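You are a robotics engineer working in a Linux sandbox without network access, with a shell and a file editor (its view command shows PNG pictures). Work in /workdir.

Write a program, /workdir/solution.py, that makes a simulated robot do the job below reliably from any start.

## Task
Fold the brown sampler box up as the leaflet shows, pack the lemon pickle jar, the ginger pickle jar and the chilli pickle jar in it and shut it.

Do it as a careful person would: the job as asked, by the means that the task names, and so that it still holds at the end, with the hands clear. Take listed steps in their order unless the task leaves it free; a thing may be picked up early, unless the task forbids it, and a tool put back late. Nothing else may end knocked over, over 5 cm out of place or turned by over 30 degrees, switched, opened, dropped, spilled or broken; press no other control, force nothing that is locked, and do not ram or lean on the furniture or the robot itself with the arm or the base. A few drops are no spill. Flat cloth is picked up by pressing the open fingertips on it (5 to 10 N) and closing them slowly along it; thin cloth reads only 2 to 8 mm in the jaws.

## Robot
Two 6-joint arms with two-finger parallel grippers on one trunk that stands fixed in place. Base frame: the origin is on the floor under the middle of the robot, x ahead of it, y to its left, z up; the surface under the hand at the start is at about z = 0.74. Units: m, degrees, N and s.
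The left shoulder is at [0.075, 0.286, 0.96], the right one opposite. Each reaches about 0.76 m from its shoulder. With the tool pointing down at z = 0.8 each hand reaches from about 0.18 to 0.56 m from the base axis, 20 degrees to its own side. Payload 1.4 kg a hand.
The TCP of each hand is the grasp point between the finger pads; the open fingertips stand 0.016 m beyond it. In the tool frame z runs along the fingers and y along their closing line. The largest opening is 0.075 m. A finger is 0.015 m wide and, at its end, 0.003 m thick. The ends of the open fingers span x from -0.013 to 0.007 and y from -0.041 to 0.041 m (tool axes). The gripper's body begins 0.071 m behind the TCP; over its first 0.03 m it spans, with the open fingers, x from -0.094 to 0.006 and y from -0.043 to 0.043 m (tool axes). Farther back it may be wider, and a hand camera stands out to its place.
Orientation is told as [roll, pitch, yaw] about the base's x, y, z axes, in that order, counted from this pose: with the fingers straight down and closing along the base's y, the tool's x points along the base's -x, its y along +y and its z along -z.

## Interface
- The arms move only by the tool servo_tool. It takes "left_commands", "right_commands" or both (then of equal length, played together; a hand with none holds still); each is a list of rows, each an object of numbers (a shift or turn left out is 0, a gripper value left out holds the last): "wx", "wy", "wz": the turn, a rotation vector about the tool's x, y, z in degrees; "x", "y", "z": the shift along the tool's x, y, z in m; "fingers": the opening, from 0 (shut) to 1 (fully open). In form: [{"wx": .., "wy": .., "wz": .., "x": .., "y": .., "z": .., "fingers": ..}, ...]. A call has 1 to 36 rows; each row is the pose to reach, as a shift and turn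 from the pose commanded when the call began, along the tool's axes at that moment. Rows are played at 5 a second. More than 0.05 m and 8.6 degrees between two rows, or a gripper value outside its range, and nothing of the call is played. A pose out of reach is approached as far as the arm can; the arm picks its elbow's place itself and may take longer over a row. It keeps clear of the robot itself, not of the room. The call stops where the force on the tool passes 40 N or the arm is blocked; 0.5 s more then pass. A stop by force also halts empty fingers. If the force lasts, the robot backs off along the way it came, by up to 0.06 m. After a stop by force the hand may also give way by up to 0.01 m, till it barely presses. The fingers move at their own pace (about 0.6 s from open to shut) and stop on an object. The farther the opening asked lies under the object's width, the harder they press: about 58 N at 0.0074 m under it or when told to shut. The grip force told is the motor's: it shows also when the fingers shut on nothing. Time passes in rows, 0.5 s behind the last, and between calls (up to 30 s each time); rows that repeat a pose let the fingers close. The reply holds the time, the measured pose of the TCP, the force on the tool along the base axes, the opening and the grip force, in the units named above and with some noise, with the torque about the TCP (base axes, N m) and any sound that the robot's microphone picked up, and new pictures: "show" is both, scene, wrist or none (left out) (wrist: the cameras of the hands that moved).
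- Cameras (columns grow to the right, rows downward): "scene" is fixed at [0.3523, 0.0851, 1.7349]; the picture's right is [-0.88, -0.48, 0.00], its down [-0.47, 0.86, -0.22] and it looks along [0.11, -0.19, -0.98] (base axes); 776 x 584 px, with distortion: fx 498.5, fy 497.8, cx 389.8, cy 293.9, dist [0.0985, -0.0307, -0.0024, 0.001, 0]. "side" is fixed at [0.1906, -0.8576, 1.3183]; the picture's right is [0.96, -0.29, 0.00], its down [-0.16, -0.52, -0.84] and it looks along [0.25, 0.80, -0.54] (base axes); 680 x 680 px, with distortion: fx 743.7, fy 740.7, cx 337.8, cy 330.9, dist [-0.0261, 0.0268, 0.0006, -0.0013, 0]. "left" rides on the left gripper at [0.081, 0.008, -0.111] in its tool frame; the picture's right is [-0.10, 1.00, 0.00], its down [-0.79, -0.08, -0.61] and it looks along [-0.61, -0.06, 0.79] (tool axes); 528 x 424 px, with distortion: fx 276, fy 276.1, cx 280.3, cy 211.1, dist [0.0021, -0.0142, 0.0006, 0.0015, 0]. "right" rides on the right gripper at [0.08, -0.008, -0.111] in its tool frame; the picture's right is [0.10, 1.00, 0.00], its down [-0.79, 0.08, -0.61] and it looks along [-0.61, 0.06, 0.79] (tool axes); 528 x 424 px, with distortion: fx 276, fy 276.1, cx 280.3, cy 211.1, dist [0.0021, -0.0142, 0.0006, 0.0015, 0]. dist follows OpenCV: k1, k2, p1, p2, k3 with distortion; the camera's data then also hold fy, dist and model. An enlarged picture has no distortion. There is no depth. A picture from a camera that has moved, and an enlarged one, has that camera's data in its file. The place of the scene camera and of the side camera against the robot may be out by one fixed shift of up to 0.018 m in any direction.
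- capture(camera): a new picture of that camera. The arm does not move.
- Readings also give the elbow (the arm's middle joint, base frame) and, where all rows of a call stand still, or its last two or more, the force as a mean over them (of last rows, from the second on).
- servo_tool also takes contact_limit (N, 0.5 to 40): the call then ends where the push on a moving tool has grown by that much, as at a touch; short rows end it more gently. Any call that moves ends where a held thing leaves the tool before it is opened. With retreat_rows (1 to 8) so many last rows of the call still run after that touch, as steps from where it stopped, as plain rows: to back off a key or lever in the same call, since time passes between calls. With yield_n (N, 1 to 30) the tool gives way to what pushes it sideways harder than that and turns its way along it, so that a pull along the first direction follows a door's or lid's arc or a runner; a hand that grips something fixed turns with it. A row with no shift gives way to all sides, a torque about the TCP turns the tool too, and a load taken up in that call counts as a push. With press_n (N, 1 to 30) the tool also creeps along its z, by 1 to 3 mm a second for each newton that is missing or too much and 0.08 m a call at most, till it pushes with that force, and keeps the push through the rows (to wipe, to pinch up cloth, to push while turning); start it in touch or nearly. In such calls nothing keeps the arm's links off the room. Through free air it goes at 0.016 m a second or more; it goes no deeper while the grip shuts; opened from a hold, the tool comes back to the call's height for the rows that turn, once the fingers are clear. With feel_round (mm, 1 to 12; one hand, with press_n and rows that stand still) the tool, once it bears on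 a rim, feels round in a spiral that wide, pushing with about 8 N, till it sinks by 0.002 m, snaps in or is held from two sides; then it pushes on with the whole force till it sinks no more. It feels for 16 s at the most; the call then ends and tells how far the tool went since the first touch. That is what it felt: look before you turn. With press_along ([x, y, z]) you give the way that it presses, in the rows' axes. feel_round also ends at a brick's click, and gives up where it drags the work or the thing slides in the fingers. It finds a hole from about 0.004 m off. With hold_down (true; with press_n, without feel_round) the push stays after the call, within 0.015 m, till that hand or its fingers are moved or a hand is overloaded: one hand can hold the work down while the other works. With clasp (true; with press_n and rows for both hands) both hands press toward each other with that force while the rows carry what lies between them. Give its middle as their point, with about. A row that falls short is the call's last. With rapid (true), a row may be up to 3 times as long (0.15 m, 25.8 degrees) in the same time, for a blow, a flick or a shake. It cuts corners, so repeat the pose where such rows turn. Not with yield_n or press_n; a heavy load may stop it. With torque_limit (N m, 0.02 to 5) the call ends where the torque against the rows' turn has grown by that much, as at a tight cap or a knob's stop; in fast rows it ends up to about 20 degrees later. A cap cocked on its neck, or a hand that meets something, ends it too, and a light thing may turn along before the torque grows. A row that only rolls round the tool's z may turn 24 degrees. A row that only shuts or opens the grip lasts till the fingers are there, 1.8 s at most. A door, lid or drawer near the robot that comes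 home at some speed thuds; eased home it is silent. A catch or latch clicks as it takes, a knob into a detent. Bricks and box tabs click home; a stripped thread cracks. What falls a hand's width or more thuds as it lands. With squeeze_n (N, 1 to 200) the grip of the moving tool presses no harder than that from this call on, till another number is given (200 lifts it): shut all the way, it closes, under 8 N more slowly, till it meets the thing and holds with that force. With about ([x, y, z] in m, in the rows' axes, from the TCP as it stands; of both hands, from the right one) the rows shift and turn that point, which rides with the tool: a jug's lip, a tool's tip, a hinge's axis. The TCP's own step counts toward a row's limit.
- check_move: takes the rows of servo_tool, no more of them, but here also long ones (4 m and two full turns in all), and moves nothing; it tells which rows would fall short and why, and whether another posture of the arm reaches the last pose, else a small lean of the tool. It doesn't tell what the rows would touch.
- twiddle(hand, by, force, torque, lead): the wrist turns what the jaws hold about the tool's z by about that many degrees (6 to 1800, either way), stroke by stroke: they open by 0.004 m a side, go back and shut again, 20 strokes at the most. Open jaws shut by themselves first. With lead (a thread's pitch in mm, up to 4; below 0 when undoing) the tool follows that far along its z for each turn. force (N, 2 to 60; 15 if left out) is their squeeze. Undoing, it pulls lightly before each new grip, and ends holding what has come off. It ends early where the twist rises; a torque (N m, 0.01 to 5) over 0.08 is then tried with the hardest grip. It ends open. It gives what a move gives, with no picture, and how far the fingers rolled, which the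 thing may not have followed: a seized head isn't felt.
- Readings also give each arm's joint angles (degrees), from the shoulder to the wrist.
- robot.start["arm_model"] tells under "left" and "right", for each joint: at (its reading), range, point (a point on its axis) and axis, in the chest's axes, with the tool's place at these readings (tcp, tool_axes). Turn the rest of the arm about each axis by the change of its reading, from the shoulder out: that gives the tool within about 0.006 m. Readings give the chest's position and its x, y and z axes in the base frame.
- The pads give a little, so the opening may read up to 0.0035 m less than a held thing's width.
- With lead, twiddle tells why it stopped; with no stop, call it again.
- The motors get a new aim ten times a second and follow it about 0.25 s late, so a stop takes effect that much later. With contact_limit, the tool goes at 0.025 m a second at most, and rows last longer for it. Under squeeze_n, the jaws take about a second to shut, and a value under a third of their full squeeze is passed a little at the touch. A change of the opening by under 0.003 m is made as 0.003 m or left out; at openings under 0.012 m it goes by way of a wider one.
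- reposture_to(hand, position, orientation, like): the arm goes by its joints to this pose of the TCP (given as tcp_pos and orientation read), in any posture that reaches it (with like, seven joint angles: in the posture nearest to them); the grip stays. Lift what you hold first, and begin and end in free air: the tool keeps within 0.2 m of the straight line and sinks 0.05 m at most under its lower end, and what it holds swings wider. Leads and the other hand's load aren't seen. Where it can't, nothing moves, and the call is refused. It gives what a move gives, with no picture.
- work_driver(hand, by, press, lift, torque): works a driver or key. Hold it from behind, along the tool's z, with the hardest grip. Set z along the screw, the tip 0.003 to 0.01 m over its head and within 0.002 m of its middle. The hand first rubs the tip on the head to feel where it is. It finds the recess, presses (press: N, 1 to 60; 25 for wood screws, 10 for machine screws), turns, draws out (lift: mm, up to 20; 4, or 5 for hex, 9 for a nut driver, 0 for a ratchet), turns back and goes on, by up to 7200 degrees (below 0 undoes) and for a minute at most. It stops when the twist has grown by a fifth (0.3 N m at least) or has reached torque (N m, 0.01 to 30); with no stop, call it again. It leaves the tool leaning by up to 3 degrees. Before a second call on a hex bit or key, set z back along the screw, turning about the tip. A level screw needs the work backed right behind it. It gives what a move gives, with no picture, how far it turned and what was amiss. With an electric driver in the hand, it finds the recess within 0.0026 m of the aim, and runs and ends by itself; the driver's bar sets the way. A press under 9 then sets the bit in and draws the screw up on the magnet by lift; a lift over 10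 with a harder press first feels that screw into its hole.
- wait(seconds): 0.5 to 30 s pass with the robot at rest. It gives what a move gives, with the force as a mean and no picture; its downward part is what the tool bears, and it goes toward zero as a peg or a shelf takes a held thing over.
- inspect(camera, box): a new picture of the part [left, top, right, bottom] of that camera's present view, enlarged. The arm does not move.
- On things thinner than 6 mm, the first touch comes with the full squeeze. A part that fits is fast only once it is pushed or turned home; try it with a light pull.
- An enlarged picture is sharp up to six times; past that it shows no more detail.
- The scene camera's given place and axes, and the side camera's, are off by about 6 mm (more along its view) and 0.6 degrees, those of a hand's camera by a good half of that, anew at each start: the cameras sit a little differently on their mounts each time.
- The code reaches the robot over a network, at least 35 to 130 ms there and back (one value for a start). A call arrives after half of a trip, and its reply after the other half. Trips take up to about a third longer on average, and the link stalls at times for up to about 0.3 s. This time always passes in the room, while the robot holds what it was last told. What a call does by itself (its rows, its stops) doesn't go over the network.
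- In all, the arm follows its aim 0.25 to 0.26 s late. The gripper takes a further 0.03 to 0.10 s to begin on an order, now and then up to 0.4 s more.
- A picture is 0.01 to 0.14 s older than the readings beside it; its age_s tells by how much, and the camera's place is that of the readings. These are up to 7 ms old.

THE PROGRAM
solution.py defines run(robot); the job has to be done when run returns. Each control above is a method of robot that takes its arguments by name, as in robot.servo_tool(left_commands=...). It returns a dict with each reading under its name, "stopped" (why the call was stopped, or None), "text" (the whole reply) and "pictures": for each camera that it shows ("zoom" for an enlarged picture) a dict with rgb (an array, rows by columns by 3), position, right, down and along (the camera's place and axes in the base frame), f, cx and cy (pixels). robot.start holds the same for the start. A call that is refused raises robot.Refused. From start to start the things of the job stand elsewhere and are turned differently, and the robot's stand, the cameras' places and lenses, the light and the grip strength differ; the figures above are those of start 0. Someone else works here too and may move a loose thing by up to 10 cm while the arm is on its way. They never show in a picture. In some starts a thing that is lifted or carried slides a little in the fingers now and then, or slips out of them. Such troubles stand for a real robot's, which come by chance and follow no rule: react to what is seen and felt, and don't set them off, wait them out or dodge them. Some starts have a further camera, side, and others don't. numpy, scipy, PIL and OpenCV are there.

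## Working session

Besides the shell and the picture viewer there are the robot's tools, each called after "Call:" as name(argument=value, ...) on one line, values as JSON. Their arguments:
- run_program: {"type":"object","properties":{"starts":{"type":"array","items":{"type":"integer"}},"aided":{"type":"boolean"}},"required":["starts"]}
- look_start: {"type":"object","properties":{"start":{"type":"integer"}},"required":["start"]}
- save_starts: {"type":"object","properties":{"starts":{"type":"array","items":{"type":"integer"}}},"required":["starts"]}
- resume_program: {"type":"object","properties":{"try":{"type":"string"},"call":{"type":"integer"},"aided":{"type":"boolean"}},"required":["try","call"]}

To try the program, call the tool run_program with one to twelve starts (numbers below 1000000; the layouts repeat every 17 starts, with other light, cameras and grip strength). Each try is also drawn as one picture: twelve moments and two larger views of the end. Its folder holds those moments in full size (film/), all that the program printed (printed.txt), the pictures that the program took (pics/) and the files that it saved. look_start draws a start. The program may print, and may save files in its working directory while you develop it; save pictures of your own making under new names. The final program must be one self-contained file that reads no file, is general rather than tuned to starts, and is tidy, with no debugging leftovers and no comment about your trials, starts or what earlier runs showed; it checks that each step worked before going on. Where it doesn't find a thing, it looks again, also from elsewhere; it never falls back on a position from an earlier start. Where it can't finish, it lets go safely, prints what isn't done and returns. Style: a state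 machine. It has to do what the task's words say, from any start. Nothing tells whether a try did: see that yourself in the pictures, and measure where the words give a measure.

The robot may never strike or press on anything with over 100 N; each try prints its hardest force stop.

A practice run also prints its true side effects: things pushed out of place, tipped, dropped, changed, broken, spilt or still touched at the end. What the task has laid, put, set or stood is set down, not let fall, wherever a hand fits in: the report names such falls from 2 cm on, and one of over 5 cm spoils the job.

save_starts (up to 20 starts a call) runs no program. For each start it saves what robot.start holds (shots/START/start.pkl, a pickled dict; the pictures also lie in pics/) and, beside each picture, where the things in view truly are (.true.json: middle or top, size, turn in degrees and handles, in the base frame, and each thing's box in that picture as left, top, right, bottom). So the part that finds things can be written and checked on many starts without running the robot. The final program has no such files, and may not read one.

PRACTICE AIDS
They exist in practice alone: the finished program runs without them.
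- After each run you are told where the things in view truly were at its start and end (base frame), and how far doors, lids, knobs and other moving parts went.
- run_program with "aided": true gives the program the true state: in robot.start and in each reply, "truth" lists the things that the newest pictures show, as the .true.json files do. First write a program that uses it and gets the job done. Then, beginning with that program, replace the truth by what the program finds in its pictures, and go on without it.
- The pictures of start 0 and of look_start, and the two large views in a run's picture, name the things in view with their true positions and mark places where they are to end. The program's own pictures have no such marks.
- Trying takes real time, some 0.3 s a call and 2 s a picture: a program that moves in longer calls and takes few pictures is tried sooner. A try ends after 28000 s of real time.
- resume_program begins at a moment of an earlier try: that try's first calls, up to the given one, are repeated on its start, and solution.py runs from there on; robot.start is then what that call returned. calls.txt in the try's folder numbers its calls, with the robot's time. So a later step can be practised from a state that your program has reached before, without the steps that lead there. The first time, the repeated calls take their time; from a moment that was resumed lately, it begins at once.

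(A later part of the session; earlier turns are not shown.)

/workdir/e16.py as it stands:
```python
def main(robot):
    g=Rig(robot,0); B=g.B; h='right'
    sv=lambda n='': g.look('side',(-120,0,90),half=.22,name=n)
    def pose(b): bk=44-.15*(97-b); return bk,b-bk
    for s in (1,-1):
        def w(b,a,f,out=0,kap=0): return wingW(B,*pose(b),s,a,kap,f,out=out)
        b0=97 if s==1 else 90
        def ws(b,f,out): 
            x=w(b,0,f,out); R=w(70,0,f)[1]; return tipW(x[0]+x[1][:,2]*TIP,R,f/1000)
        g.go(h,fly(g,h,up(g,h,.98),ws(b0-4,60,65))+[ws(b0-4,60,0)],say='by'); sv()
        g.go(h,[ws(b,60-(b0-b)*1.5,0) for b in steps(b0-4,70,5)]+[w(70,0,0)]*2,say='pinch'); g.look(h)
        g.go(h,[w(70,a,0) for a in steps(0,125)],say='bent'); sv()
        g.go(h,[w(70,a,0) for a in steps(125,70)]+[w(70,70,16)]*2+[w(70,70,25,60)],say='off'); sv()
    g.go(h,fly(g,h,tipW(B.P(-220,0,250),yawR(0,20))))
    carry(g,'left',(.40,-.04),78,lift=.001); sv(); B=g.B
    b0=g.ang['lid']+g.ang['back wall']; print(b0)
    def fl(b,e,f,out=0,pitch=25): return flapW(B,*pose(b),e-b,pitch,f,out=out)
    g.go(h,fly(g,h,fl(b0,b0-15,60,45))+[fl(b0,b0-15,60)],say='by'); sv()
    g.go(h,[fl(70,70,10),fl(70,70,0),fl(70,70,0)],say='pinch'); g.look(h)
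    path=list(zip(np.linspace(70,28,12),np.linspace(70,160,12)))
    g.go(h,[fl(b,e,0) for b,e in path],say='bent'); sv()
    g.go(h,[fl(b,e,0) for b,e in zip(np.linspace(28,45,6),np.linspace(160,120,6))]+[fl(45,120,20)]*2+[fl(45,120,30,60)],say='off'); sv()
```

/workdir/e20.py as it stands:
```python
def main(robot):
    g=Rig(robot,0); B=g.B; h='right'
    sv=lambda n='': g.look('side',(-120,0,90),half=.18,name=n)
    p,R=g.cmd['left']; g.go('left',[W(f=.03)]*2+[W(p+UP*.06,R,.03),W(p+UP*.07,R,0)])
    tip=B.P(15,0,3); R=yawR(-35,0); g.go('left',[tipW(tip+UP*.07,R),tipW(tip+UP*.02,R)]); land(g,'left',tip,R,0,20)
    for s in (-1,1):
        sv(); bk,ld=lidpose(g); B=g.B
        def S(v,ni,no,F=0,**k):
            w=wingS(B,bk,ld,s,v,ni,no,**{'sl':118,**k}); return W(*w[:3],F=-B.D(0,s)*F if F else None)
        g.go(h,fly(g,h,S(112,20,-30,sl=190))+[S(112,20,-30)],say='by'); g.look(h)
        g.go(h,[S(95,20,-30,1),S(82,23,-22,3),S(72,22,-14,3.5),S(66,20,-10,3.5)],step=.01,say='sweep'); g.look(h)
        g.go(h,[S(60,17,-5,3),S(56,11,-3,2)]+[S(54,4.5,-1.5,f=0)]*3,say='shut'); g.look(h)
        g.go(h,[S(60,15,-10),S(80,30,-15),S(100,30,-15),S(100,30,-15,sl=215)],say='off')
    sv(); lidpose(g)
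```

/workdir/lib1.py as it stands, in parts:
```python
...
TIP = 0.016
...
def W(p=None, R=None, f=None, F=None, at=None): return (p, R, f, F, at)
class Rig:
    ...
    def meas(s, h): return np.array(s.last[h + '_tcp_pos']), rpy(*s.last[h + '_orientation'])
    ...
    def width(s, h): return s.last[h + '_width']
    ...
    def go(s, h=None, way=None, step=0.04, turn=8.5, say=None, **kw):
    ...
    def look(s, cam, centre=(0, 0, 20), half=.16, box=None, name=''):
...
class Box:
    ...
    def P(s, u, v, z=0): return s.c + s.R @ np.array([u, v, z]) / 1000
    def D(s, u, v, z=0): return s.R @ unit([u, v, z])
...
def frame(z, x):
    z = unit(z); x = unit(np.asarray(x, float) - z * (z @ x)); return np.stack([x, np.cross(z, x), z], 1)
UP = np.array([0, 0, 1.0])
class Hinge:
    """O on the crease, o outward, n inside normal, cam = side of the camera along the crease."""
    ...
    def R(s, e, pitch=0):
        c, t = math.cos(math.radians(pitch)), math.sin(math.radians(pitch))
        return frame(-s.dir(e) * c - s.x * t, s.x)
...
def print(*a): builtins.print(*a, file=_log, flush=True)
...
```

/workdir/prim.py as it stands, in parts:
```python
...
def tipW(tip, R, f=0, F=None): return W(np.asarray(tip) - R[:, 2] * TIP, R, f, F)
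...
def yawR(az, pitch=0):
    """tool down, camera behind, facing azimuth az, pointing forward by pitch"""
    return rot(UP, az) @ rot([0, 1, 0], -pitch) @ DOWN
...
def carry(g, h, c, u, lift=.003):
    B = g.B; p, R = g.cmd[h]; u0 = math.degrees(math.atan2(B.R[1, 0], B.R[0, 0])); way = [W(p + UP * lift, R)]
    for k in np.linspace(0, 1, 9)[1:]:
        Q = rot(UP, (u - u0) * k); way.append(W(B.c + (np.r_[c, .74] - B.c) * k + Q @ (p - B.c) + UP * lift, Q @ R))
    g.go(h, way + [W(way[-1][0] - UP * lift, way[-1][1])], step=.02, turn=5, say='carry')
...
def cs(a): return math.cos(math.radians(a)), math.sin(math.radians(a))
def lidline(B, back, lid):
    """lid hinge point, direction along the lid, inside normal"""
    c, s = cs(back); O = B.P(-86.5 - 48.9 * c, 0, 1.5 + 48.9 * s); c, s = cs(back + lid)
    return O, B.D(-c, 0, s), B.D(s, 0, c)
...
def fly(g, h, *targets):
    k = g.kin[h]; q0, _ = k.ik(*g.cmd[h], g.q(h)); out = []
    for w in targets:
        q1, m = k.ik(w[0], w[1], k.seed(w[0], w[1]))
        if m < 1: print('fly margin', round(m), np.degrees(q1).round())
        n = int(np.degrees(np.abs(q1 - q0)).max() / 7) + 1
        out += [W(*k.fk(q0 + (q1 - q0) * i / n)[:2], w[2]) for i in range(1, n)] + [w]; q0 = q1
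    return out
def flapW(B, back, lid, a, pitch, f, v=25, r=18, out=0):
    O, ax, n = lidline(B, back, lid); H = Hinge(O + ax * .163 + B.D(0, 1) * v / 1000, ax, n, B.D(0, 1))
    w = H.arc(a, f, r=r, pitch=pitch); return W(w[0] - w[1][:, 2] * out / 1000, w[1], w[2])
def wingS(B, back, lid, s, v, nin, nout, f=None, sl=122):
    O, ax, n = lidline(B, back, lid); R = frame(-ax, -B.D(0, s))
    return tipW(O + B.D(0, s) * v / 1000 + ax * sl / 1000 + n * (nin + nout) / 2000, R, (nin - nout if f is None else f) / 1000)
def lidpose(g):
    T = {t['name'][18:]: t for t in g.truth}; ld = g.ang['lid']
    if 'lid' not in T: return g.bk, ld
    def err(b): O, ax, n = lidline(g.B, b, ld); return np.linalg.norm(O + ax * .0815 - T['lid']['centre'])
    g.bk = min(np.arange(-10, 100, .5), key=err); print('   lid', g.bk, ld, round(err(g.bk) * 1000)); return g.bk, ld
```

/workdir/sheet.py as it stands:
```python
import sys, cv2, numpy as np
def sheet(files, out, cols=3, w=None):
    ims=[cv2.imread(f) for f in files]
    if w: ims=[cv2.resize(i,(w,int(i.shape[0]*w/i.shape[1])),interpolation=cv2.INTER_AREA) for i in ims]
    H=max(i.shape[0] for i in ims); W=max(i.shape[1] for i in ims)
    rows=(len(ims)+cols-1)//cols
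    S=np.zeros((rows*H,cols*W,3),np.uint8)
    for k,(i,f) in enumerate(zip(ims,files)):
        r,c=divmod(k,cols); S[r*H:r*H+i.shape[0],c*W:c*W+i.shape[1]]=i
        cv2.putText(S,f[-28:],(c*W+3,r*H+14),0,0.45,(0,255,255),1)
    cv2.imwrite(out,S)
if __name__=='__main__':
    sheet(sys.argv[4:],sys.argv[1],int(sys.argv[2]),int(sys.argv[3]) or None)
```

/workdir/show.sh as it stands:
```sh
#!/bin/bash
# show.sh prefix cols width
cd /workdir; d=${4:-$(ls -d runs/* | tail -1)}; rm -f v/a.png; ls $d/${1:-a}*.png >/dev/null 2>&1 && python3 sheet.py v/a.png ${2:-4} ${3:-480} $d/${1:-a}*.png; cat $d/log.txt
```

```bash
cd /workdir; ./show.sh a 5 340
```

```text
resumed 0.0016 /workdir/runs/054_start0/rec.pkl
land    t458.0 l tip(14 1 2) z(0.01 -0.00 -1.00) F(-1 -3 18) T(0.1 0.1 -0.0) w0.0 g44
  >> 0  Lbe=94 Lfe=90 Lside=89 Lwing=67 Rbe=92 Rfe=90 Rside=91 flap=1 front=90 inner=98 top=81 box 418 -22 741 63 0
```

View /workdir/v/a.png

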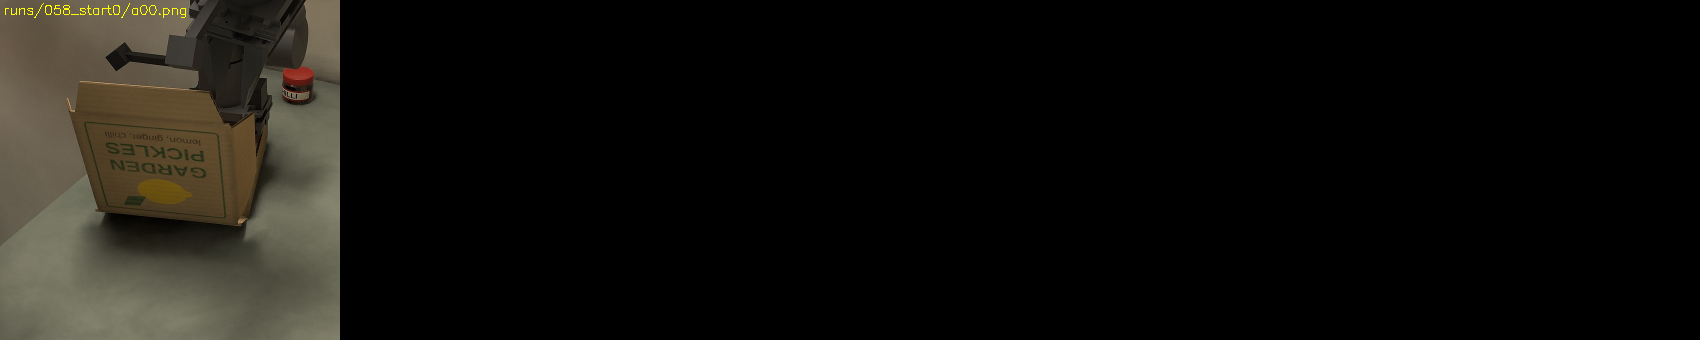

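```bash
cd /workdir; python3 - <<'E'
s=open('prim.py').read(); s=s[:s.index('def lidpose')]
s+='''def lidpose(g):
    from scipy.optimize import least_squares
    T = {t['name'][18:]: t for t in g.truth}
    def res(x):
        O, ax, n = lidline(g.B, *x); r = [(x[0] - 30) * .02, (x[1] - 40) * .02]
        if 'lid' in T: r += [*(O + ax * .0815 - T['lid']['centre']) * 1000, (x[1] - T['lid']['now']) * 3]
        if 'back wall' in T: r += [(x[0] - T['back wall']['now']) * 3]
        if 'lid flap' in T: c, s = cs(T['lid flap']['now']); r += [*(O + ax * (.163 + .02 * c) + n * .02 * s - T['lid flap']['centre']) * 1000]
        return r
    x = least_squares(res, [30, 40]); print('   lid', x.x.round(), round(x.cost)); return x.x
'''
open('prim.py','w').write(s)
E
cat lib1.py prim.py e20.py > solution.py
```

```text
(no output)
```

Call:
resume_program(try="054_start0", call=255, aided=true)

```text
start 0: the program ran to its end; ended at 484 s after 23 calls; force stops 0; side effects: sampler is still touched; picture: runs/059_start0/film.png
truly, at the start (base frame, m): brown sampler box middle [0.341, -0.12, 0.741], turned 148.0 degrees; lemon pickle jar middle [0.472, 0.058, 0.76], turned 74.0 degrees; brown sampler box inside top [0.34, -0.122, 0.743], turned 148.0 degrees; ginger pickle jar middle [0.641, -0.131, 0.76], turned -167.0 degrees; chilli pickle jar middle [0.616, 0.123, 0.76], turned -70.0 degrees; brown sampler box back wall middle [0.282, -0.215, 0.741], turned to -0.0 degrees (shut 90.0, open 0.0); brown sampler box left back ear middle [0.372, -0.27, 0.741], turned to 0.0 degrees (shut 90.0, open 0.0); brown sampler box left side middle [0.431, -0.176, 0.741], turned to 0.0 degrees (shut 90.0, open 0.0); brown sampler box lid middle [0.226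, -0.305, 0.741], turned to 0.0 degrees (shut 90.0, open 0.0); brown sampler box right back ear middle [0.192, -0.158, 0.741], turned to 0.0 degrees (shut 90.0, open 0.0); brown sampler box left lid wing middle [0.306, -0.358, 0.741], turned to 0.0 degrees (shut 90.0, open 0.0); brown sampler box right front ear middle [0.31, 0.031, 0.741], turned to -0.0 degrees (shut 90.0, open 0.0); brown sampler box right side middle [0.25, -0.064, 0.741], turned to 0.0 degrees (shut 90.0, open 0.0); brown sampler box front wall middle [0.399, -0.026, 0.741], turned to -0.0 degrees (shut 90.0, open 0.0); brown sampler box left front ear middle [0.49, -0.081, 0.741], turned to -0.0 degrees (shut 90.0, open 0.0); brown sampler box right lid wing middle [0.143, -0.257, 0.741], turned to 0.0 degrees (shut 90.0, open 0.0)
truly, at the end (base frame, m): brown sampler box middle [0.422, -0.032, 0.741], turned 157.0 degrees; lemon pickle jar middle [0.521, 0.19, 0.76], turned 89.0 degrees; brown sampler box inside top [0.421, -0.033, 0.743], turned 157.0 degrees; ginger pickle jar middle [0.641, -0.131, 0.76], turned -167.0 degrees; chilli pickle jar middle [0.616, 0.123, 0.76], turned -70.0 degrees; brown sampler box inner wall middle [0.452, 0.042, 0.767], turned to 98.2 degrees (shut 90.0, open 0.0); brown sampler box front wall middle [0.455, 0.048, 0.766], turned to 89.5 degrees (shut 90.0, open 0.0); brown sampler box wall top middle [0.454, 0.045, 0.791], turned to 80.8 degrees (shut 90.0, open 0.0); brown sampler box right side middle [0.347, -0.001, 0.766], turned to 91.1 degrees (shut 90.0, open 0.0); brown sampler box left side middle [0.497, -0.063, 0.766], turned to 88.8 degrees (shut 90.0, open 0.0); brown sampler box right front ear middle [0.406, 0.065, 0.765], turned to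 89.6 degrees (shut 90.0, open 0.0); brown sampler box left front ear middle [0.502, 0.025, 0.767], turned to 89.6 degrees (shut 90.0, open 0.0); brown sampler box right back ear middle [0.34, -0.087, 0.765], turned to 91.4 degrees (shut 90.0, open 0.0); brown sampler box left back ear middle [0.441, -0.128, 0.766], turned to 93.8 degrees (shut 90.0, open 0.0); brown sampler box back wall middle [0.38, -0.131, 0.755], turned to 32.5 degrees (shut 90.0, open 0.0); brown sampler box lid flap middle [0.376, -0.142, 0.951], turned to 1.2 degrees (shut 90.0, open 0.0)
truly, parts that move: brown sampler box back wall turns from 90 (shut) to 0 (open) degrees: -0 at the start, -0 to 33 on the way, 32.5 at the end; brown sampler box left back ear turns from 90 (shut) to 0 (open) degrees: 0 at the start, 0 to 93.8 on the way, 93.8 at the end; brown sampler box left side turns from 90 (shut) to 0 (open) degrees: 0 at the start, 0 to 88.9 on the way, 88.8 at the end; brown sampler box lid turns from 90 (shut) to 0 (open) degrees: 0 at the start, 0 to 57.6 on the way, 57.6 at the end; brown sampler box right back ear turns from 90 (shut) to 0 (open) degrees: 0 at the start, 0 to 91.5 on the way, 91.4 at the end; brown sampler box left lid wing turns from 90 (shut) to 0 (open) degrees: 0 at the start, 0 to 172 on the way, 172 at the end; brown sampler box right front ear turns from 90 (shut) to 0 (open) degrees: -0 at the start, -0 to 89.6 on the way, 89.6 at the end; brown sampler box right side turns from 90 (shut) to 0 (open) degrees: 0 at the start, 0 to 91.1 on the way, 91.1 at the end
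```

```bash
cd /workdir; ./show.sh a 5 340
```

```text
resumed 0.0016 /workdir/runs/054_start0/rec.pkl
land    t457.9 l tip(15 0 2) z(0.00 -0.00 -1.00) F(-1 -1 20) T(0.0 0.0 0.1) w0.0 g44
  >> 0  Lbe=94 Lfe=90 Lside=89 Lwing=67 Rbe=92 Rfe=90 Rside=91 flap=1 front=90 inner=98 top=81 box 418 -22 741 63 0
   lid [30. 41.] 0
by      t461.1 r tip(-172 -112 138) z(0.33 0.00 -0.94) F(-1 -1 2) T(0.1 0.0 0.0) w50.2 g0
  >> 1  back=30
sweep   t463.7 r tip(-160 -69 139) z(0.33 -0.01 -0.94) F(1 -7 1) T(-0.0 -0.1 -0.0) w30.0 g1
  >> 2  Lwing=113 lid=46
shut    t465.6 r tip(-165 -70 137) z(0.31 -0.04 -0.95) F(-2 -3 1) T(-0.0 0.1 -0.2) w2.6 g58
  >> 3  Lwing=172 lid=48 box 416 -23 741 61 0
off     t467.6 r tip(-185 -108 230) z(0.32 0.01 -0.95) F(3 -4 1) T(-0.0 -0.0 -0.0) w45.2 g0
  >> 4  
   lid [30. 48.] 0
by      t476.9 r tip(-157 112 141) z(0.20 0.00 -0.98) F(0 -0 1) T(0.0 0.1 0.0) w50.2 g0
  >> 5  Rwing=62 lid=51
sweep   t479.8 r tip(-149 68 142) z(0.20 0.01 -0.98) F(-3 7 0) T(-0.1 -0.0 0.1) w29.7 g0
  >> 6  Rwing=80 lid=57 box 421 -30 741 67 0
shut    t481.6 r tip(-141 89 140) z(0.20 0.03 -0.98) F(-1 5 -0) T(-0.0 -0.0 0.0) w0.0 g43
  >> 7  Rwing=77 box 422 -32 741 67 0
off     t483.6 r tip(-147 126 237) z(0.20 -0.02 -0.98) F(-1 1 -1) T(0.0 -0.0 -0.0) w44.6 g0
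  >> 8  back=32
   lid [33. 60.] 0
```

View /workdir/v/a.png

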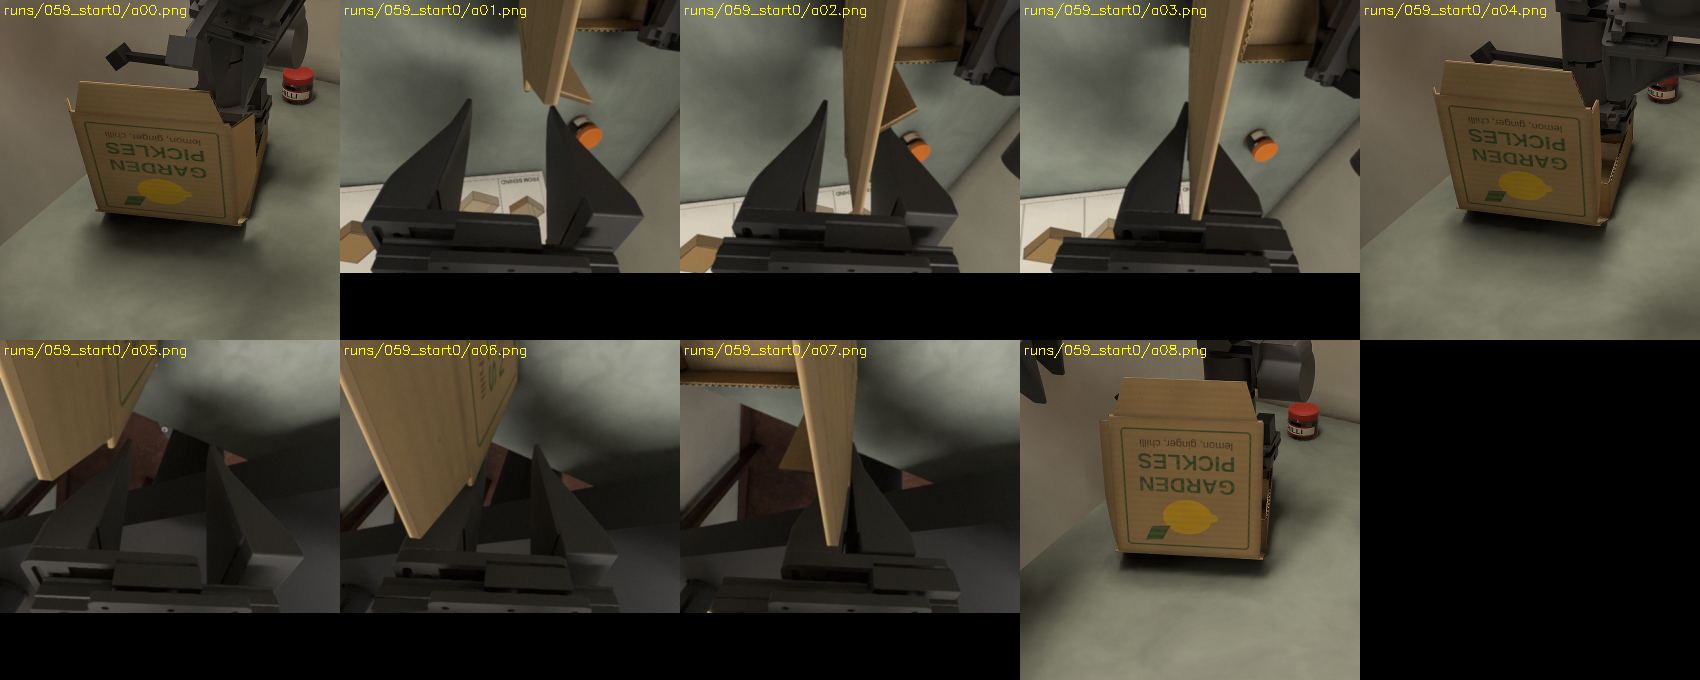

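```bash
cd /workdir; sed -n '255,280p' runs/059_start0/calls.txt | tr '\n' ';'
cat > e21.py <<'E'
def main(robot):
    g=Rig(robot,0); B=g.B; h='right'
    sv=lambda n='': g.look('side',(-120,0,90),half=.18,name=n)
    for s in (1,):
        sv(); bk,ld=lidpose(g); B=g.B
        def S(v,ni,no,F=0,**k):
            w=wingS(B,bk,ld,s,v,ni+18,no+18,**{'sl':118,**k}); return W(*w[:3],F=-B.D(0,s)*F if F else None)
        g.go(h,fly(g,h,S(118,20,-30,sl=190))+[S(118,20,-30)],say='by'); g.look(h)
        g.go(h,[S(95,20,-30,1),S(82,23,-22,3),S(72,22,-14,3.5),S(66,20,-10,3.5)],step=.01,say='sweep'); g.look(h)
        g.go(h,[S(60,17,-5,3),S(56,11,-3,2)]+[S(54,4.5,-1.5,f=0)]*3,say='shut'); g.look(h)
        g.go(h,[S(60,15,-10),S(80,30,-15),S(100,30,-15),S(100,30,-15,sl=215)],say='off')
    g.go(h,fly(g,h,tipW(B.P(-220,0,250),yawR(0,20)))); sv(); B=g.B
    H=Hinge(B.P(86.5,0,1.5),B.D(1,0),UP,B.D(0,1))
    def at(z,f): return tipW(B.P(83,20,z),H.R(90,10),f/1000)
    g.go('left',[W(g.meas('left')[0]+UP*.07,g.meas('left')[1]),at(75,40),at(18,40),at(18,0),at(18,0),at(18,0)],say='roll')
    carry(g,'left',(.40,-.04),78,lift=.001); sv(); B=g.B; bk,ld=lidpose(g); b0=bk+ld
    def pose(b): k=bk-.3*(b0-b); return k,b-k
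    def fl(b,e,f,out=0,pitch=25): return flapW(B,*pose(b),e-b,pitch,f,out=out)
    g.go(h,fly(g,h,fl(b0,b0-8,75,45))+[fl(b0,b0-8,75)],say='by'); g.look(h)
    g.go(h,[fl(b0,b0-8,10),fl(68,68,0),fl(68,68,0)],say='pinch')
    if g.width(h)<.001: sv(); return
    path=list(zip(np.linspace(68,22,12),np.linspace(68,170,12)))
    g.go(h,[fl(b,e,0) for b,e in path],say='bent'); sv()
    g.go(h,[fl(b,e,0) for b,e in zip(np.linspace(22,45,6),np.linspace(170,120,6))]+[fl(45,120,20)]*2+[fl(45,120,30,60)],say='off'); sv()
E
cat lib1.py prim.py e21.py > solution.py
```

```text
255 450.9 s inspect;256 451.1 s capture;257 453.4 s servo_tool;258 455.0 s servo_tool;259 457.1 s servo_tool;260 457.9 s servo_tool;261 458.1 s inspect;262 461.1 s servo_tool;263 461.3 s inspect;264 463.7 s servo_tool;265 463.9 s inspect;266 465.6 s servo_tool;267 465.7 s inspect;268 467.6 s servo_tool;269 467.9 s inspect;270 475.8 s servo_tool;271 476.9 s servo_tool;272 477.0 s inspect;273 479.8 s servo_tool;274 479.9 s inspect;275 481.6 s servo_tool;276 481.8 s inspect;277 483.6 s servo_tool;278 483.8 s inspect;
```

Call:
resume_program(try="059_start0", call=269, aided=true)

```text
start 0: the program ran to its end; ended at 511 s after 22 calls; force stops 0; side effects: sampler front is still touched; sampler inner is still touched; picture: runs/060_start0/film.png
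truly, at the start (base frame, m): brown sampler box middle [0.341, -0.12, 0.741], turned 148.0 degrees; lemon pickle jar middle [0.472, 0.058, 0.76], turned 74.0 degrees; brown sampler box inside top [0.34, -0.122, 0.743], turned 148.0 degrees; ginger pickle jar middle [0.641, -0.131, 0.76], turned -167.0 degrees; chilli pickle jar middle [0.616, 0.123, 0.76], turned -70.0 degrees; brown sampler box back wall middle [0.282, -0.215, 0.741], turned to -0.0 degrees (shut 90.0, open 0.0); brown sampler box left back ear middle [0.372, -0.27, 0.741], turned to 0.0 degrees (shut 90.0, open 0.0); brown sampler box left side middle [0.431, -0.176, 0.741], turned to 0.0 degrees (shut 90.0, open 0.0); brown sampler box lid middle [0.226, -0.305, 0.741], turned to 0.0 degrees (shut 90.0, open 0.0); brown sampler box right back ear middle [0.192, -0.158, 0.741], turned to 0.0 degrees (shut 90.0, open 0.0); brown sampler box left lid wing middle [0.306, -0.358, 0.741], turned to 0.0 degrees (shut 90.0, open 0.0); brown sampler box right front ear middle [0.31, 0.031, 0.741], turned to -0.0 degrees (shut 90.0, open 0.0); brown sampler box right side middle [0.25, -0.064, 0.741], turned to 0.0 degrees (shut 90.0, open 0.0); brown sampler box front wall middle [0.399, -0.026, 0.741], turned to -0.0 degrees (shut 90.0, open 0.0); brown sampler box left front ear middle [0.49, -0.081, 0.741], turned to -0.0 degrees (shut 90.0, open 0.0); brown sampler box right lid wing middle [0.143, -0.257, 0.741], turned to 0.0 degrees (shut 90.0, open 0.0)
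truly, at the end (base frame, m): brown sampler box middle [0.405, -0.043, 0.742], turned 169.0 degrees; lemon pickle jar middle [0.521, 0.19, 0.76], turned 89.0 degrees; brown sampler box inside top [0.404, -0.045, 0.744], turned 169.0 degrees; ginger pickle jar middle [0.641, -0.131, 0.76], turned -167.0 degrees; chilli pickle jar middle [0.616, 0.123, 0.76], turned -70.0 degrees; brown sampler box inner wall middle [0.419, 0.036, 0.767], turned to 99.9 degrees (shut 90.0, open 0.0); brown sampler box front wall middle [0.421, 0.042, 0.766], turned to 89.6 degrees (shut 90.0, open 0.0); brown sampler box right front ear middle [0.369, 0.049, 0.766], turned to 89.6 degrees (shut 90.0, open 0.0); brown sampler box wall top middle [0.42, 0.039, 0.791], turned to 80.6 degrees (shut 90.0, open 0.0); brown sampler box left front ear middle [0.472, 0.029, 0.767], turned to 89.6 degrees (shut 90.0, open 0.0); brown sampler box lid flap middle [0.361, -0.274, 0.886], turned to 74.1 degrees (shut 90.0, open 0.0); brown sampler box right side middle [0.325, -0.028, 0.767], turned to 90.7 degrees (shut 90.0, open 0.0); brown sampler box right lid wing middle [0.287, -0.204, 0.822], turned to 62.1 degrees (shut 90.0, open 0.0); brown sampler box left side middle [0.485, -0.058, 0.767], turned to 88.8 degrees (shut 90.0, open 0.0); brown sampler box lid middle [0.37, -0.23, 0.809], turned to 41.9 degrees (shut 90.0, open 0.0); brown sampler box right back ear middle [0.334, -0.123, 0.767], turned to 72.2 degrees (shut 90.0, open 0.0)
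truly, parts that move: brown sampler box back wall turns from 90 (shut) to 0 (open) degrees: -0 at the start, -0 to 33.3 on the way, 33.3 at the end; brown sampler box left back ear turns from 90 (shut) to 0 (open) degrees: 0 at the start, 0 to 93.8 on the way, 93.7 at the end; brown sampler box left side turns from 90 (shut) to 0 (open) degrees: 0 at the start, 0 to 88.9 on the way, 88.8 at the end; brown sampler box lid turns from 90 (shut) to 0 (open) degrees: 0 at the start, 0 to 61.3 on the way, 41.9 at the end; brown sampler box right back ear turns from 90 (shut) to 0 (open) degrees: 0 at the start, 0 to 91.5 on the way, 72.2 at the end; brown sampler box left lid wing turns from 90 (shut) to 0 (open) degrees: 0 at the start, 0 to 172 on the way, 92.6 at the end; brown sampler box right front ear turns from 90 (shut) to 0 (open) degrees: -0 at the start, -0 to 89.6 on the way, 89.6 at the end; brown sampler box right side turns from 90 (shut) to 0 (open) degrees: 0 at the start, 0 to 91.1 on the way, 90.7 at the end
```

```bash
cd /workdir; ./show.sh a 5 340; tail -1 $(ls -d runs/* | tail -1)/calls.txt
```

```text
resumed 0.0024 /workdir/runs/059_start0/rec.pkl
  >> 0  Lbe=94 Lfe=90 Lside=89 Rbe=92 Rfe=90 Rside=91 back=30 flap=1 front=90 inner=98 top=81 box 415 -23 741 61 0
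   lid [30. 48.] 0
by      t477.4 r tip(-139 118 145) z(0.20 0.00 -0.98) F(-0 -0 2) T(0.0 0.0 0.0) w50.2 g0
  >> 1  Rwing=62 back=33
sweep   t480.5 r tip(-130 70 146) z(0.20 0.02 -0.98) F(-3 6 0) T(-0.0 -0.0 0.1) w29.7 g0
  >> 2  Rwing=94 lid=60 box 420 -29 741 66 0
shut    t482.4 r tip(-125 84 144) z(0.20 0.03 -0.98) F(2 3 1) T(0.1 -0.0 0.1) w0.0 g43
  >> 3  lid=61 box 421 -31 741 67 0
off     t484.4 r tip(-129 124 241) z(0.20 -0.01 -0.98) F(0 1 -1) T(0.0 -0.0 0.1) w44.9 g0
  >> 4  
roll    t495.3 l tip(83 21 17) z(0.00 -0.18 -0.98) F(-0 3 1) T(-0.0 -0.0 0.0) w8.6 g58
carry   t497.9 l tip(64 49 17) z(0.05 -0.18 -0.98) F(1 -5 1) T(0.2 0.0 -0.1) w8.6 g58
  >> 5  Rwing=62 inner=100 lid=59 box 405 -40 742 79 0
   lid [34. 59.] 1
by      t499.8 r tip(-119 26 211) z(0.08 -0.43 -0.90) F(0 1 2) T(0.0 0.1 -0.0) w74.9 g0
  >> 6  Lwing=93
pinch   t502.0 r tip(-197 24 192) z(0.35 -0.43 -0.83) F(-0 1 0) T(-0.1 0.0 0.2) w2.0 g57
bent    t507.2 r tip(-267 25 79) z(-0.89 -0.43 -0.16) F(-3 2 3) T(0.1 -0.1 0.1) w2.0 g58
  >> 7  flap=142 lid=29 box 406 -42 742 80 0
off     t511.3 r tip(-208 57 196) z(-0.46 -0.41 -0.79) F(-1 1 -1) T(0.0 -0.0 0.0) w30.0 g0
  >> 8  Rbe=72 flap=74 lid=42
291 511.4 s inspect
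```

View /workdir/v/a.png

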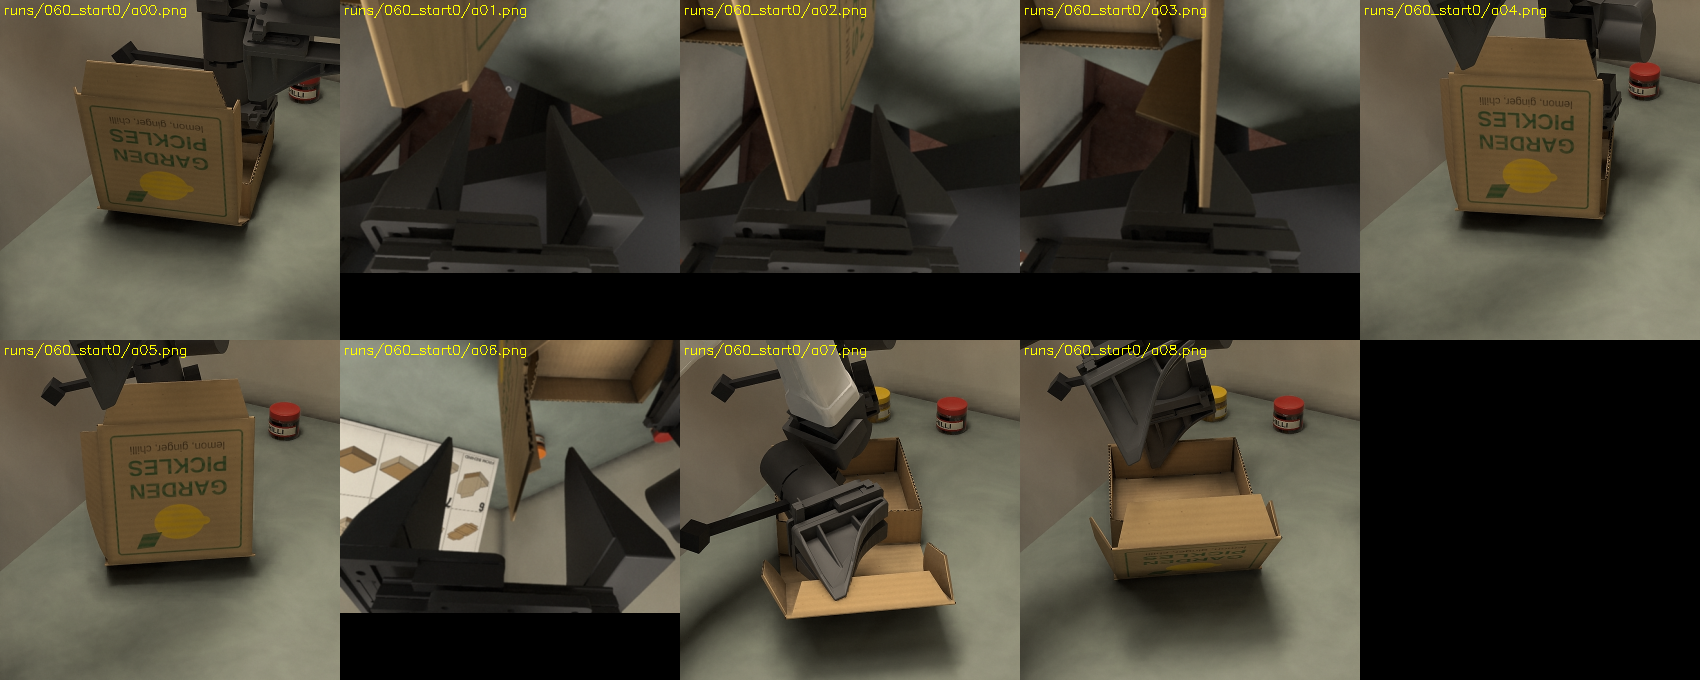

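```bash
cd /workdir; python3 - <<'E'
s=open('e21.py').read()
s=s.replace("ni+18,no+18","ni,no").replace("g.go(h,fly(g,h,S(118,20,-30,sl=190))+[S(118,20,-30)],say='by')",
"O,ax,n=lidline(B,bk,ld); tr=[tipW(O+ax*.225+B.D(0,1)*(-100+218*k)/1000,frame(-ax,B.D(0,1)*cs(180*k)[0]-n*cs(180*k)[1]),.05) for k in np.linspace(0,1,7)]\n        g.go(h,tr+[S(118,20,-30)],turn=20 and 8.5,say='by')")
s=s.replace("np.linspace(68,170,12)","np.linspace(68,160,12)").replace("np.linspace(170,120,6)","np.linspace(160,120,6)")
open('e21.py','w').write(s)
E
cat lib1.py prim.py e21.py > solution.py
```

```text
(no output)
```

Call:
resume_program(try="059_start0", call=269, aided=true)

```text
start 0: the program ran to its end; ended at 505 s after 21 calls; force stops 0; side effects: sampler front is still touched; sampler inner is still touched; picture: runs/061_start0/film.png
truly, at the start (base frame, m): brown sampler box middle [0.341, -0.12, 0.741], turned 148.0 degrees; lemon pickle jar middle [0.472, 0.058, 0.76], turned 74.0 degrees; brown sampler box inside top [0.34, -0.122, 0.743], turned 148.0 degrees; ginger pickle jar middle [0.641, -0.131, 0.76], turned -167.0 degrees; chilli pickle jar middle [0.616, 0.123, 0.76], turned -70.0 degrees; brown sampler box back wall middle [0.282, -0.215, 0.741], turned to -0.0 degrees (shut 90.0, open 0.0); brown sampler box left back ear middle [0.372, -0.27, 0.741], turned to 0.0 degrees (shut 90.0, open 0.0); brown sampler box left side middle [0.431, -0.176, 0.741], turned to 0.0 degrees (shut 90.0, open 0.0); brown sampler box lid middle [0.226, -0.305, 0.741], turned to 0.0 degrees (shut 90.0, open 0.0); brown sampler box right back ear middle [0.192, -0.158, 0.741], turned to 0.0 degrees (shut 90.0, open 0.0); brown sampler box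 left lid wing middle [0.306, -0.358, 0.741], turned to 0.0 degrees (shut 90.0, open 0.0); brown sampler box right front ear middle [0.31, 0.031, 0.741], turned to -0.0 degrees (shut 90.0, open 0.0); brown sampler box right side middle [0.25, -0.064, 0.741], turned to 0.0 degrees (shut 90.0, open 0.0); brown sampler box front wall middle [0.399, -0.026, 0.741], turned to -0.0 degrees (shut 90.0, open 0.0); brown sampler box left front ear middle [0.49, -0.081, 0.741], turned to -0.0 degrees (shut 90.0, open 0.0); brown sampler box right lid wing middle [0.143, -0.257, 0.741], turned to 0.0 degrees (shut 90.0, open 0.0)
truly, at the end (base frame, m): brown sampler box middle [0.404, -0.042, 0.742], turned 170.0 degrees; lemon pickle jar middle [0.521, 0.19, 0.76], turned 89.0 degrees; brown sampler box inside top [0.404, -0.043, 0.744], turned 170.0 degrees; ginger pickle jar middle [0.641, -0.131, 0.76], turned -167.0 degrees; chilli pickle jar middle [0.616, 0.123, 0.76], turned -70.0 degrees; brown sampler box inner wall middle [0.419, 0.037, 0.767], turned to 99.8 degrees (shut 90.0, open 0.0); brown sampler box front wall middle [0.42, 0.044, 0.766], turned to 89.6 degrees (shut 90.0, open 0.0); brown sampler box right front ear middle [0.368, 0.05, 0.766], turned to 89.6 degrees (shut 90.0, open 0.0); brown sampler box wall top middle [0.419, 0.041, 0.791], turned to 80.7 degrees (shut 90.0, open 0.0); brown sampler box left front ear middle [0.471, 0.031, 0.767], turned to 89.6 degrees (shut 90.0, open 0.0); brown sampler box lid flap middle [0.362, -0.276, 0.888], turned to 68.5 degrees (shut 90.0, open 0.0); brown sampler box right side middle [0.325, -0.027, 0.767], turned to 91.0 degrees (shut 90.0, open 0.0); brown sampler box right lid wing middle [0.293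, -0.204, 0.826], turned to 77.3 degrees (shut 90.0, open 0.0); brown sampler box left side middle [0.485, -0.056, 0.767], turned to 88.8 degrees (shut 90.0, open 0.0); brown sampler box lid middle [0.371, -0.23, 0.811], turned to 36.6 degrees (shut 90.0, open 0.0); brown sampler box right back ear middle [0.337, -0.113, 0.767], turned to 91.4 degrees (shut 90.0, open 0.0)
truly, parts that move: brown sampler box back wall turns from 90 (shut) to 0 (open) degrees: -0 at the start, -1.4 to 32.6 on the way, -1.4 at the end; brown sampler box left back ear turns from 90 (shut) to 0 (open) degrees: 0 at the start, 0 to 93.8 on the way, 93.7 at the end; brown sampler box left side turns from 90 (shut) to 0 (open) degrees: 0 at the start, 0 to 88.8 on the way, 88.8 at the end; brown sampler box lid turns from 90 (shut) to 0 (open) degrees: 0 at the start, 0 to 56.9 on the way, 36.6 at the end; brown sampler box right back ear turns from 90 (shut) to 0 (open) degrees: 0 at the start, 0 to 91.5 on the way, 91.4 at the end; brown sampler box left lid wing turns from 90 (shut) to 0 (open) degrees: 0 at the start, 0 to 92.7 on the way, 92.6 at the end; brown sampler box right front ear turns from 90 (shut) to 0 (open) degrees: -0 at the start, -0 to 89.6 on the way, 89.6 at the end; brown sampler box right side turns from 90 (shut) to 0 (open) degrees: 0 at the start, 0 to 91.1 on the way, 91 at the end
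```

```bash
cd /workdir; ./show.sh a 5 340; tail -1 $(ls -d runs/* | tail -1)/calls.txt
```

```text
resumed 0.0024 /workdir/runs/059_start0/rec.pkl
  >> 0  Lbe=94 Lside=89 Lwing=93 Rbe=92 Rside=91 back=30 flap=1 front=90 inner=98 lid=48 top=81 box 415 -23 741 61 0
   lid [30. 48.] 0
by      t474.7 r tip(-157 118 143) z(0.20 0.00 -0.98) F(0 1 2) T(-0.0 0.0 -0.0) w50.2 g0
  >> 1  Rwing=62
sweep   t477.3 r tip(-148 70 142) z(0.20 0.01 -0.98) F(-4 6 -1) T(-0.1 -0.0 0.0) w29.7 g0
  >> 2  Rfe=90 Rwing=103 lid=54 box 419 -27 741 64 0
shut    t479.1 r tip(-148 78 140) z(0.19 0.04 -0.98) F(-1 6 -0) T(0.0 -0.0 0.1) w3.0 g58
  >> 3  Rwing=145 back=24 lid=57 box 420 -29 741 66 0
off     t481.1 r tip(-152 123 238) z(0.20 -0.01 -0.98) F(0 0 -2) T(-0.0 -0.0 0.0) w44.6 g0
  >> 4  back=32
roll    t492.2 l tip(84 20 17) z(0.01 -0.18 -0.98) F(-0 -2 1) T(0.0 -0.1 -0.0) w8.6 g58
carry   t494.9 l tip(61 49 17) z(0.05 -0.18 -0.98) F(0 -3 0) T(0.1 -0.0 -0.1) w8.6 g58
  >> 5  Rwing=77 inner=100 box 405 -39 742 79 0
   lid [33. 56.] 1
by      t496.7 r tip(-133 26 210) z(0.14 -0.42 -0.89) F(1 -1 3) T(0.1 0.0 0.0) w74.9 g0
  >> 6  
pinch   t498.7 r tip(-196 25 193) z(0.35 -0.42 -0.84) F(-1 -2 1) T(-0.1 0.0 0.2) w2.0 g57
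bent    t501.8 r tip(-267 25 81) z(-0.85 -0.43 -0.31) F(-2 1 2) T(0.1 -0.1 0.1) w2.0 g58
  >> 7  Lfe=90 back=-1 flap=133 lid=29 box 405 -41 742 80 0
off     t504.9 r tip(-208 55 195) z(-0.46 -0.41 -0.79) F(-1 1 -2) T(0.0 -0.0 0.0) w30.0 g0
  >> 8  flap=68 lid=37
290 505.0 s inspect
```

View /workdir/v/a.png

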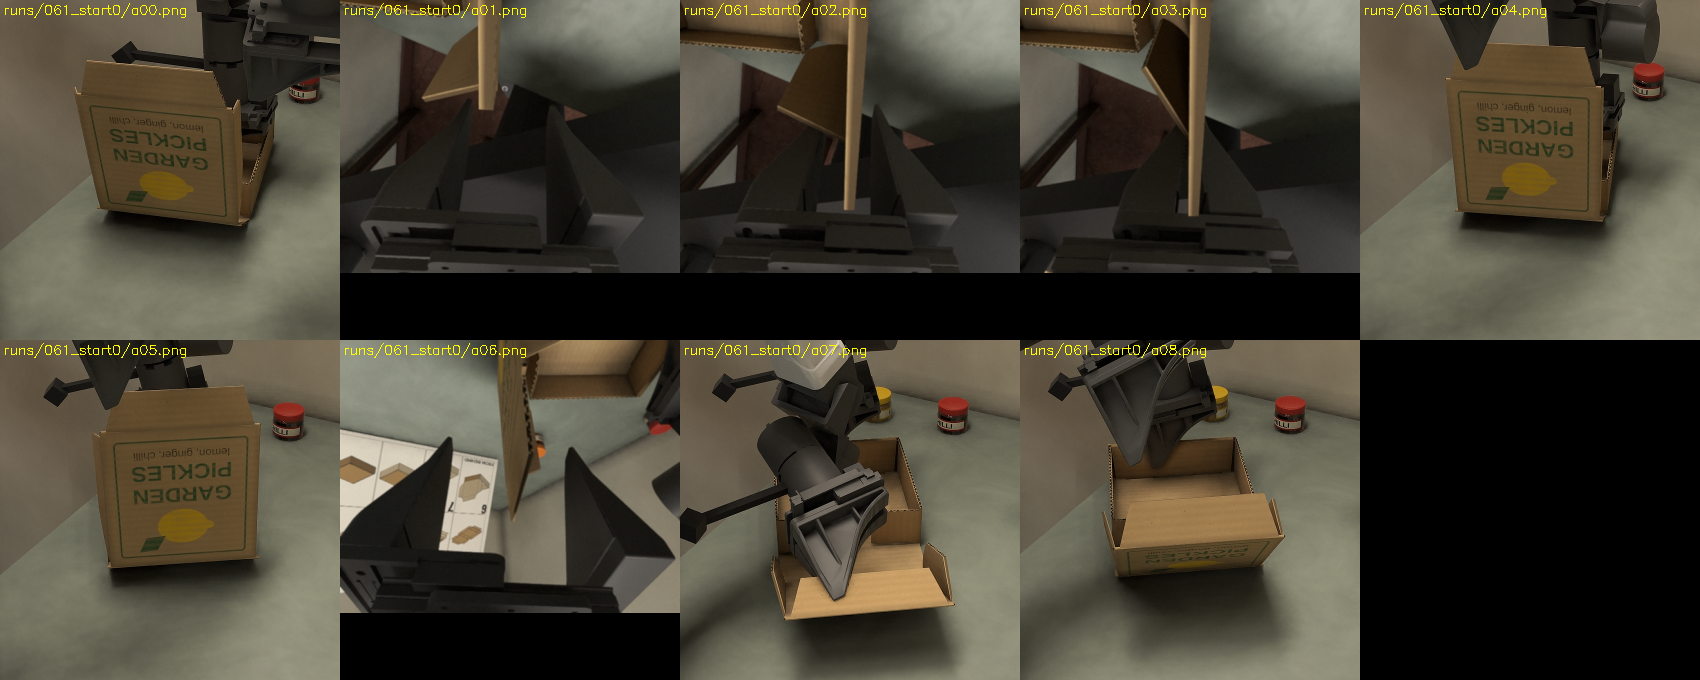

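```bash
cd /workdir; sed -n '269,291p' runs/061_start0/calls.txt | tr '\n' ';'
cat >> prim.py <<'E'
def cornerW(B, a, lean, F=None, w=70, d=16, push=0):
    c, s = cs(a); C = B.P(-86.5 - 49.5 * c - 2 * s + push, 0, 1.5 + 49.5 * s - c); c, s = cs(lean)
    R = frame(B.D(s, 0, -c), B.D(-1, 0)); tip = C + R[:, 2] * d / 1000 + R[:, 0] * (7 + d) / 1000
    return W(tip - R[:, 2] * TIP, R, w / 1000, F, C)
def tuckW(B, th, a, e=50, r=27, w=42, v=0):
    c, s = cs(th); E = B.P(-86.5 + 163 * c, v, 50.4 + 163 * s); c, s = cs(th - a); tip = E + B.D(c, 0, s) * r / 1000 + B.D(-s, 0, c) * .003
    c, s = cs(e); R = frame(B.D(-c, 0, -s), B.D(0, 1)); return W(tip + B.D(-s, 0, c) * w / 2000 - R[:, 2] * TIP, R, w / 1000)
E
cat > e22.py <<'E'
def main(robot):
    g=Rig(robot,0); B=g.B; h='right'
    sv=lambda n='': g.look('side',(-120,0,90),half=.18,name=n)
    s=1; sv(); bk,ld=lidpose(g); B=g.B
    def S(v,ni,no,F=0,**k):
        w=wingS(B,bk,ld,s,v,ni,no,**{'sl':118,**k}); return W(*w[:3],F=-B.D(0,s)*F if F else None)
    g.go(h,[S(112,33,-20,sl=215),S(112,33,-20)],say='by'); g.look(h)
    g.go(h,[S(90,33,-20,1),S(78,33,-16,3),S(66,30,-12,3.5),S(56,26,-8,3.5)],step=.01,say='sweep'); g.look(h)
    g.go(h,[S(50,19,-5,3),S(46,11,-3,2)]+[S(46,4.5,-1.5,f=0)]*3,say='shut'); g.look(h)
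    g.go(h,[S(55,15,-10),S(80,30,-15),S(100,30,-15),S(100,30,-15,sl=225)],say='off')
    g.go(h,[tipW(B.P(-200,100,255),g.cmd[h][1])]); g.go(h,fly(g,h,tipW(B.P(-230,0,255),yawR(0,20)))); sv(); B=g.B
    H=Hinge(B.P(86.5,0,1.5),B.D(1,0),UP,B.D(0,1))
    def at(z,f): return tipW(B.P(83,20,z),H.R(90,10),f/1000)
    g.go('left',[W(g.meas('left')[0]+UP*.07,g.meas('left')[1]),at(75,40),at(18,40),at(18,0),at(18,0),at(18,0)],say='roll')
    carry(g,'left',(.40,-.04),78,lift=.001); sv(); B=g.B; bk,ld=lidpose(g); b0=bk+ld
    def pose(b): k=bk-.3*(b0-b); return k,b-k
    def fl(b,e,f,out=0,pitch=25): return flapW(B,*pose(b),e-b,pitch,f,out=out)
    g.go(h,fly(g,h,fl(b0,b0-8,75,45))+[fl(b0,b0-8,75)],say='by')
    g.go(h,[fl(b0,b0-8,10),fl(68,68,0),fl(68,68,0)],say='pinch')
    if g.width(h)<.001: sv(); return
    path=list(zip(np.linspace(68,22,12),np.linspace(68,160,12)))
    g.go(h,[fl(b,e,0) for b,e in path],say='bent')
    g.go(h,[fl(b,e,0) for b,e in zip(np.linspace(22,45,6),np.linspace(160,120,6))]+[fl(45,120,20)]*2+[fl(45,120,30,60)],say='off'); sv()
    H=Hinge(B.P(86.5,0,1.5),B.D(1,0),UP,B.D(0,1))
    def Lt(u,z,e=50,F=None,v=0): return tipW(B.P(u,v,z),H.R(e),0,F)
    p,R=g.cmd['left']
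    g.go('left',[W(f=.03)]*2+[W(p+UP*.06,R,.03),Lt(120,70,70),Lt(110,42)],say='stop'); sv(); B=g.B; H=Hinge(B.P(86.5,0,1.5),B.D(1,0),UP,B.D(0,1))
    g.go('left',[Lt(91,42)])
    w0=cornerW(B,28,30,push=-25); R=w0[1]
    g.go(h,[tipW(B.P(-260,30,235),g.cmd[h][1])]); g.go(h,fly(g,h,tipW(B.P(-290,0,200),R))+[tipW(B.P(-290,0,60),R,.07),w0],say='behind'); sv()
E
cat lib1.py prim.py e22.py > solution.py
```

```text
269 467.9 s inspect;270 468.1 s capture;271 468.2 s inspect;272 474.7 s servo_tool;273 474.8 s inspect;274 477.3 s servo_tool;275 477.4 s inspect;276 479.1 s servo_tool;277 479.2 s inspect;278 481.1 s servo_tool;279 488.6 s servo_tool;280 488.7 s inspect;281 492.2 s servo_tool;282 494.9 s servo_tool;283 495.0 s inspect;284 496.7 s servo_tool;285 496.9 s inspect;286 498.7 s servo_tool;287 501.8 s servo_tool;288 501.9 s inspect;289 504.9 s servo_tool;290 505.0 s inspect;
```

```bash
cd /workdir; sed -i 's/w0=cornerW(B,28,30,push=-25)/w0=cornerW(B,28,30,d=7,push=-25)/' e22.py; cat lib1.py prim.py e22.py > solution.py
```

```text
(no output)
```

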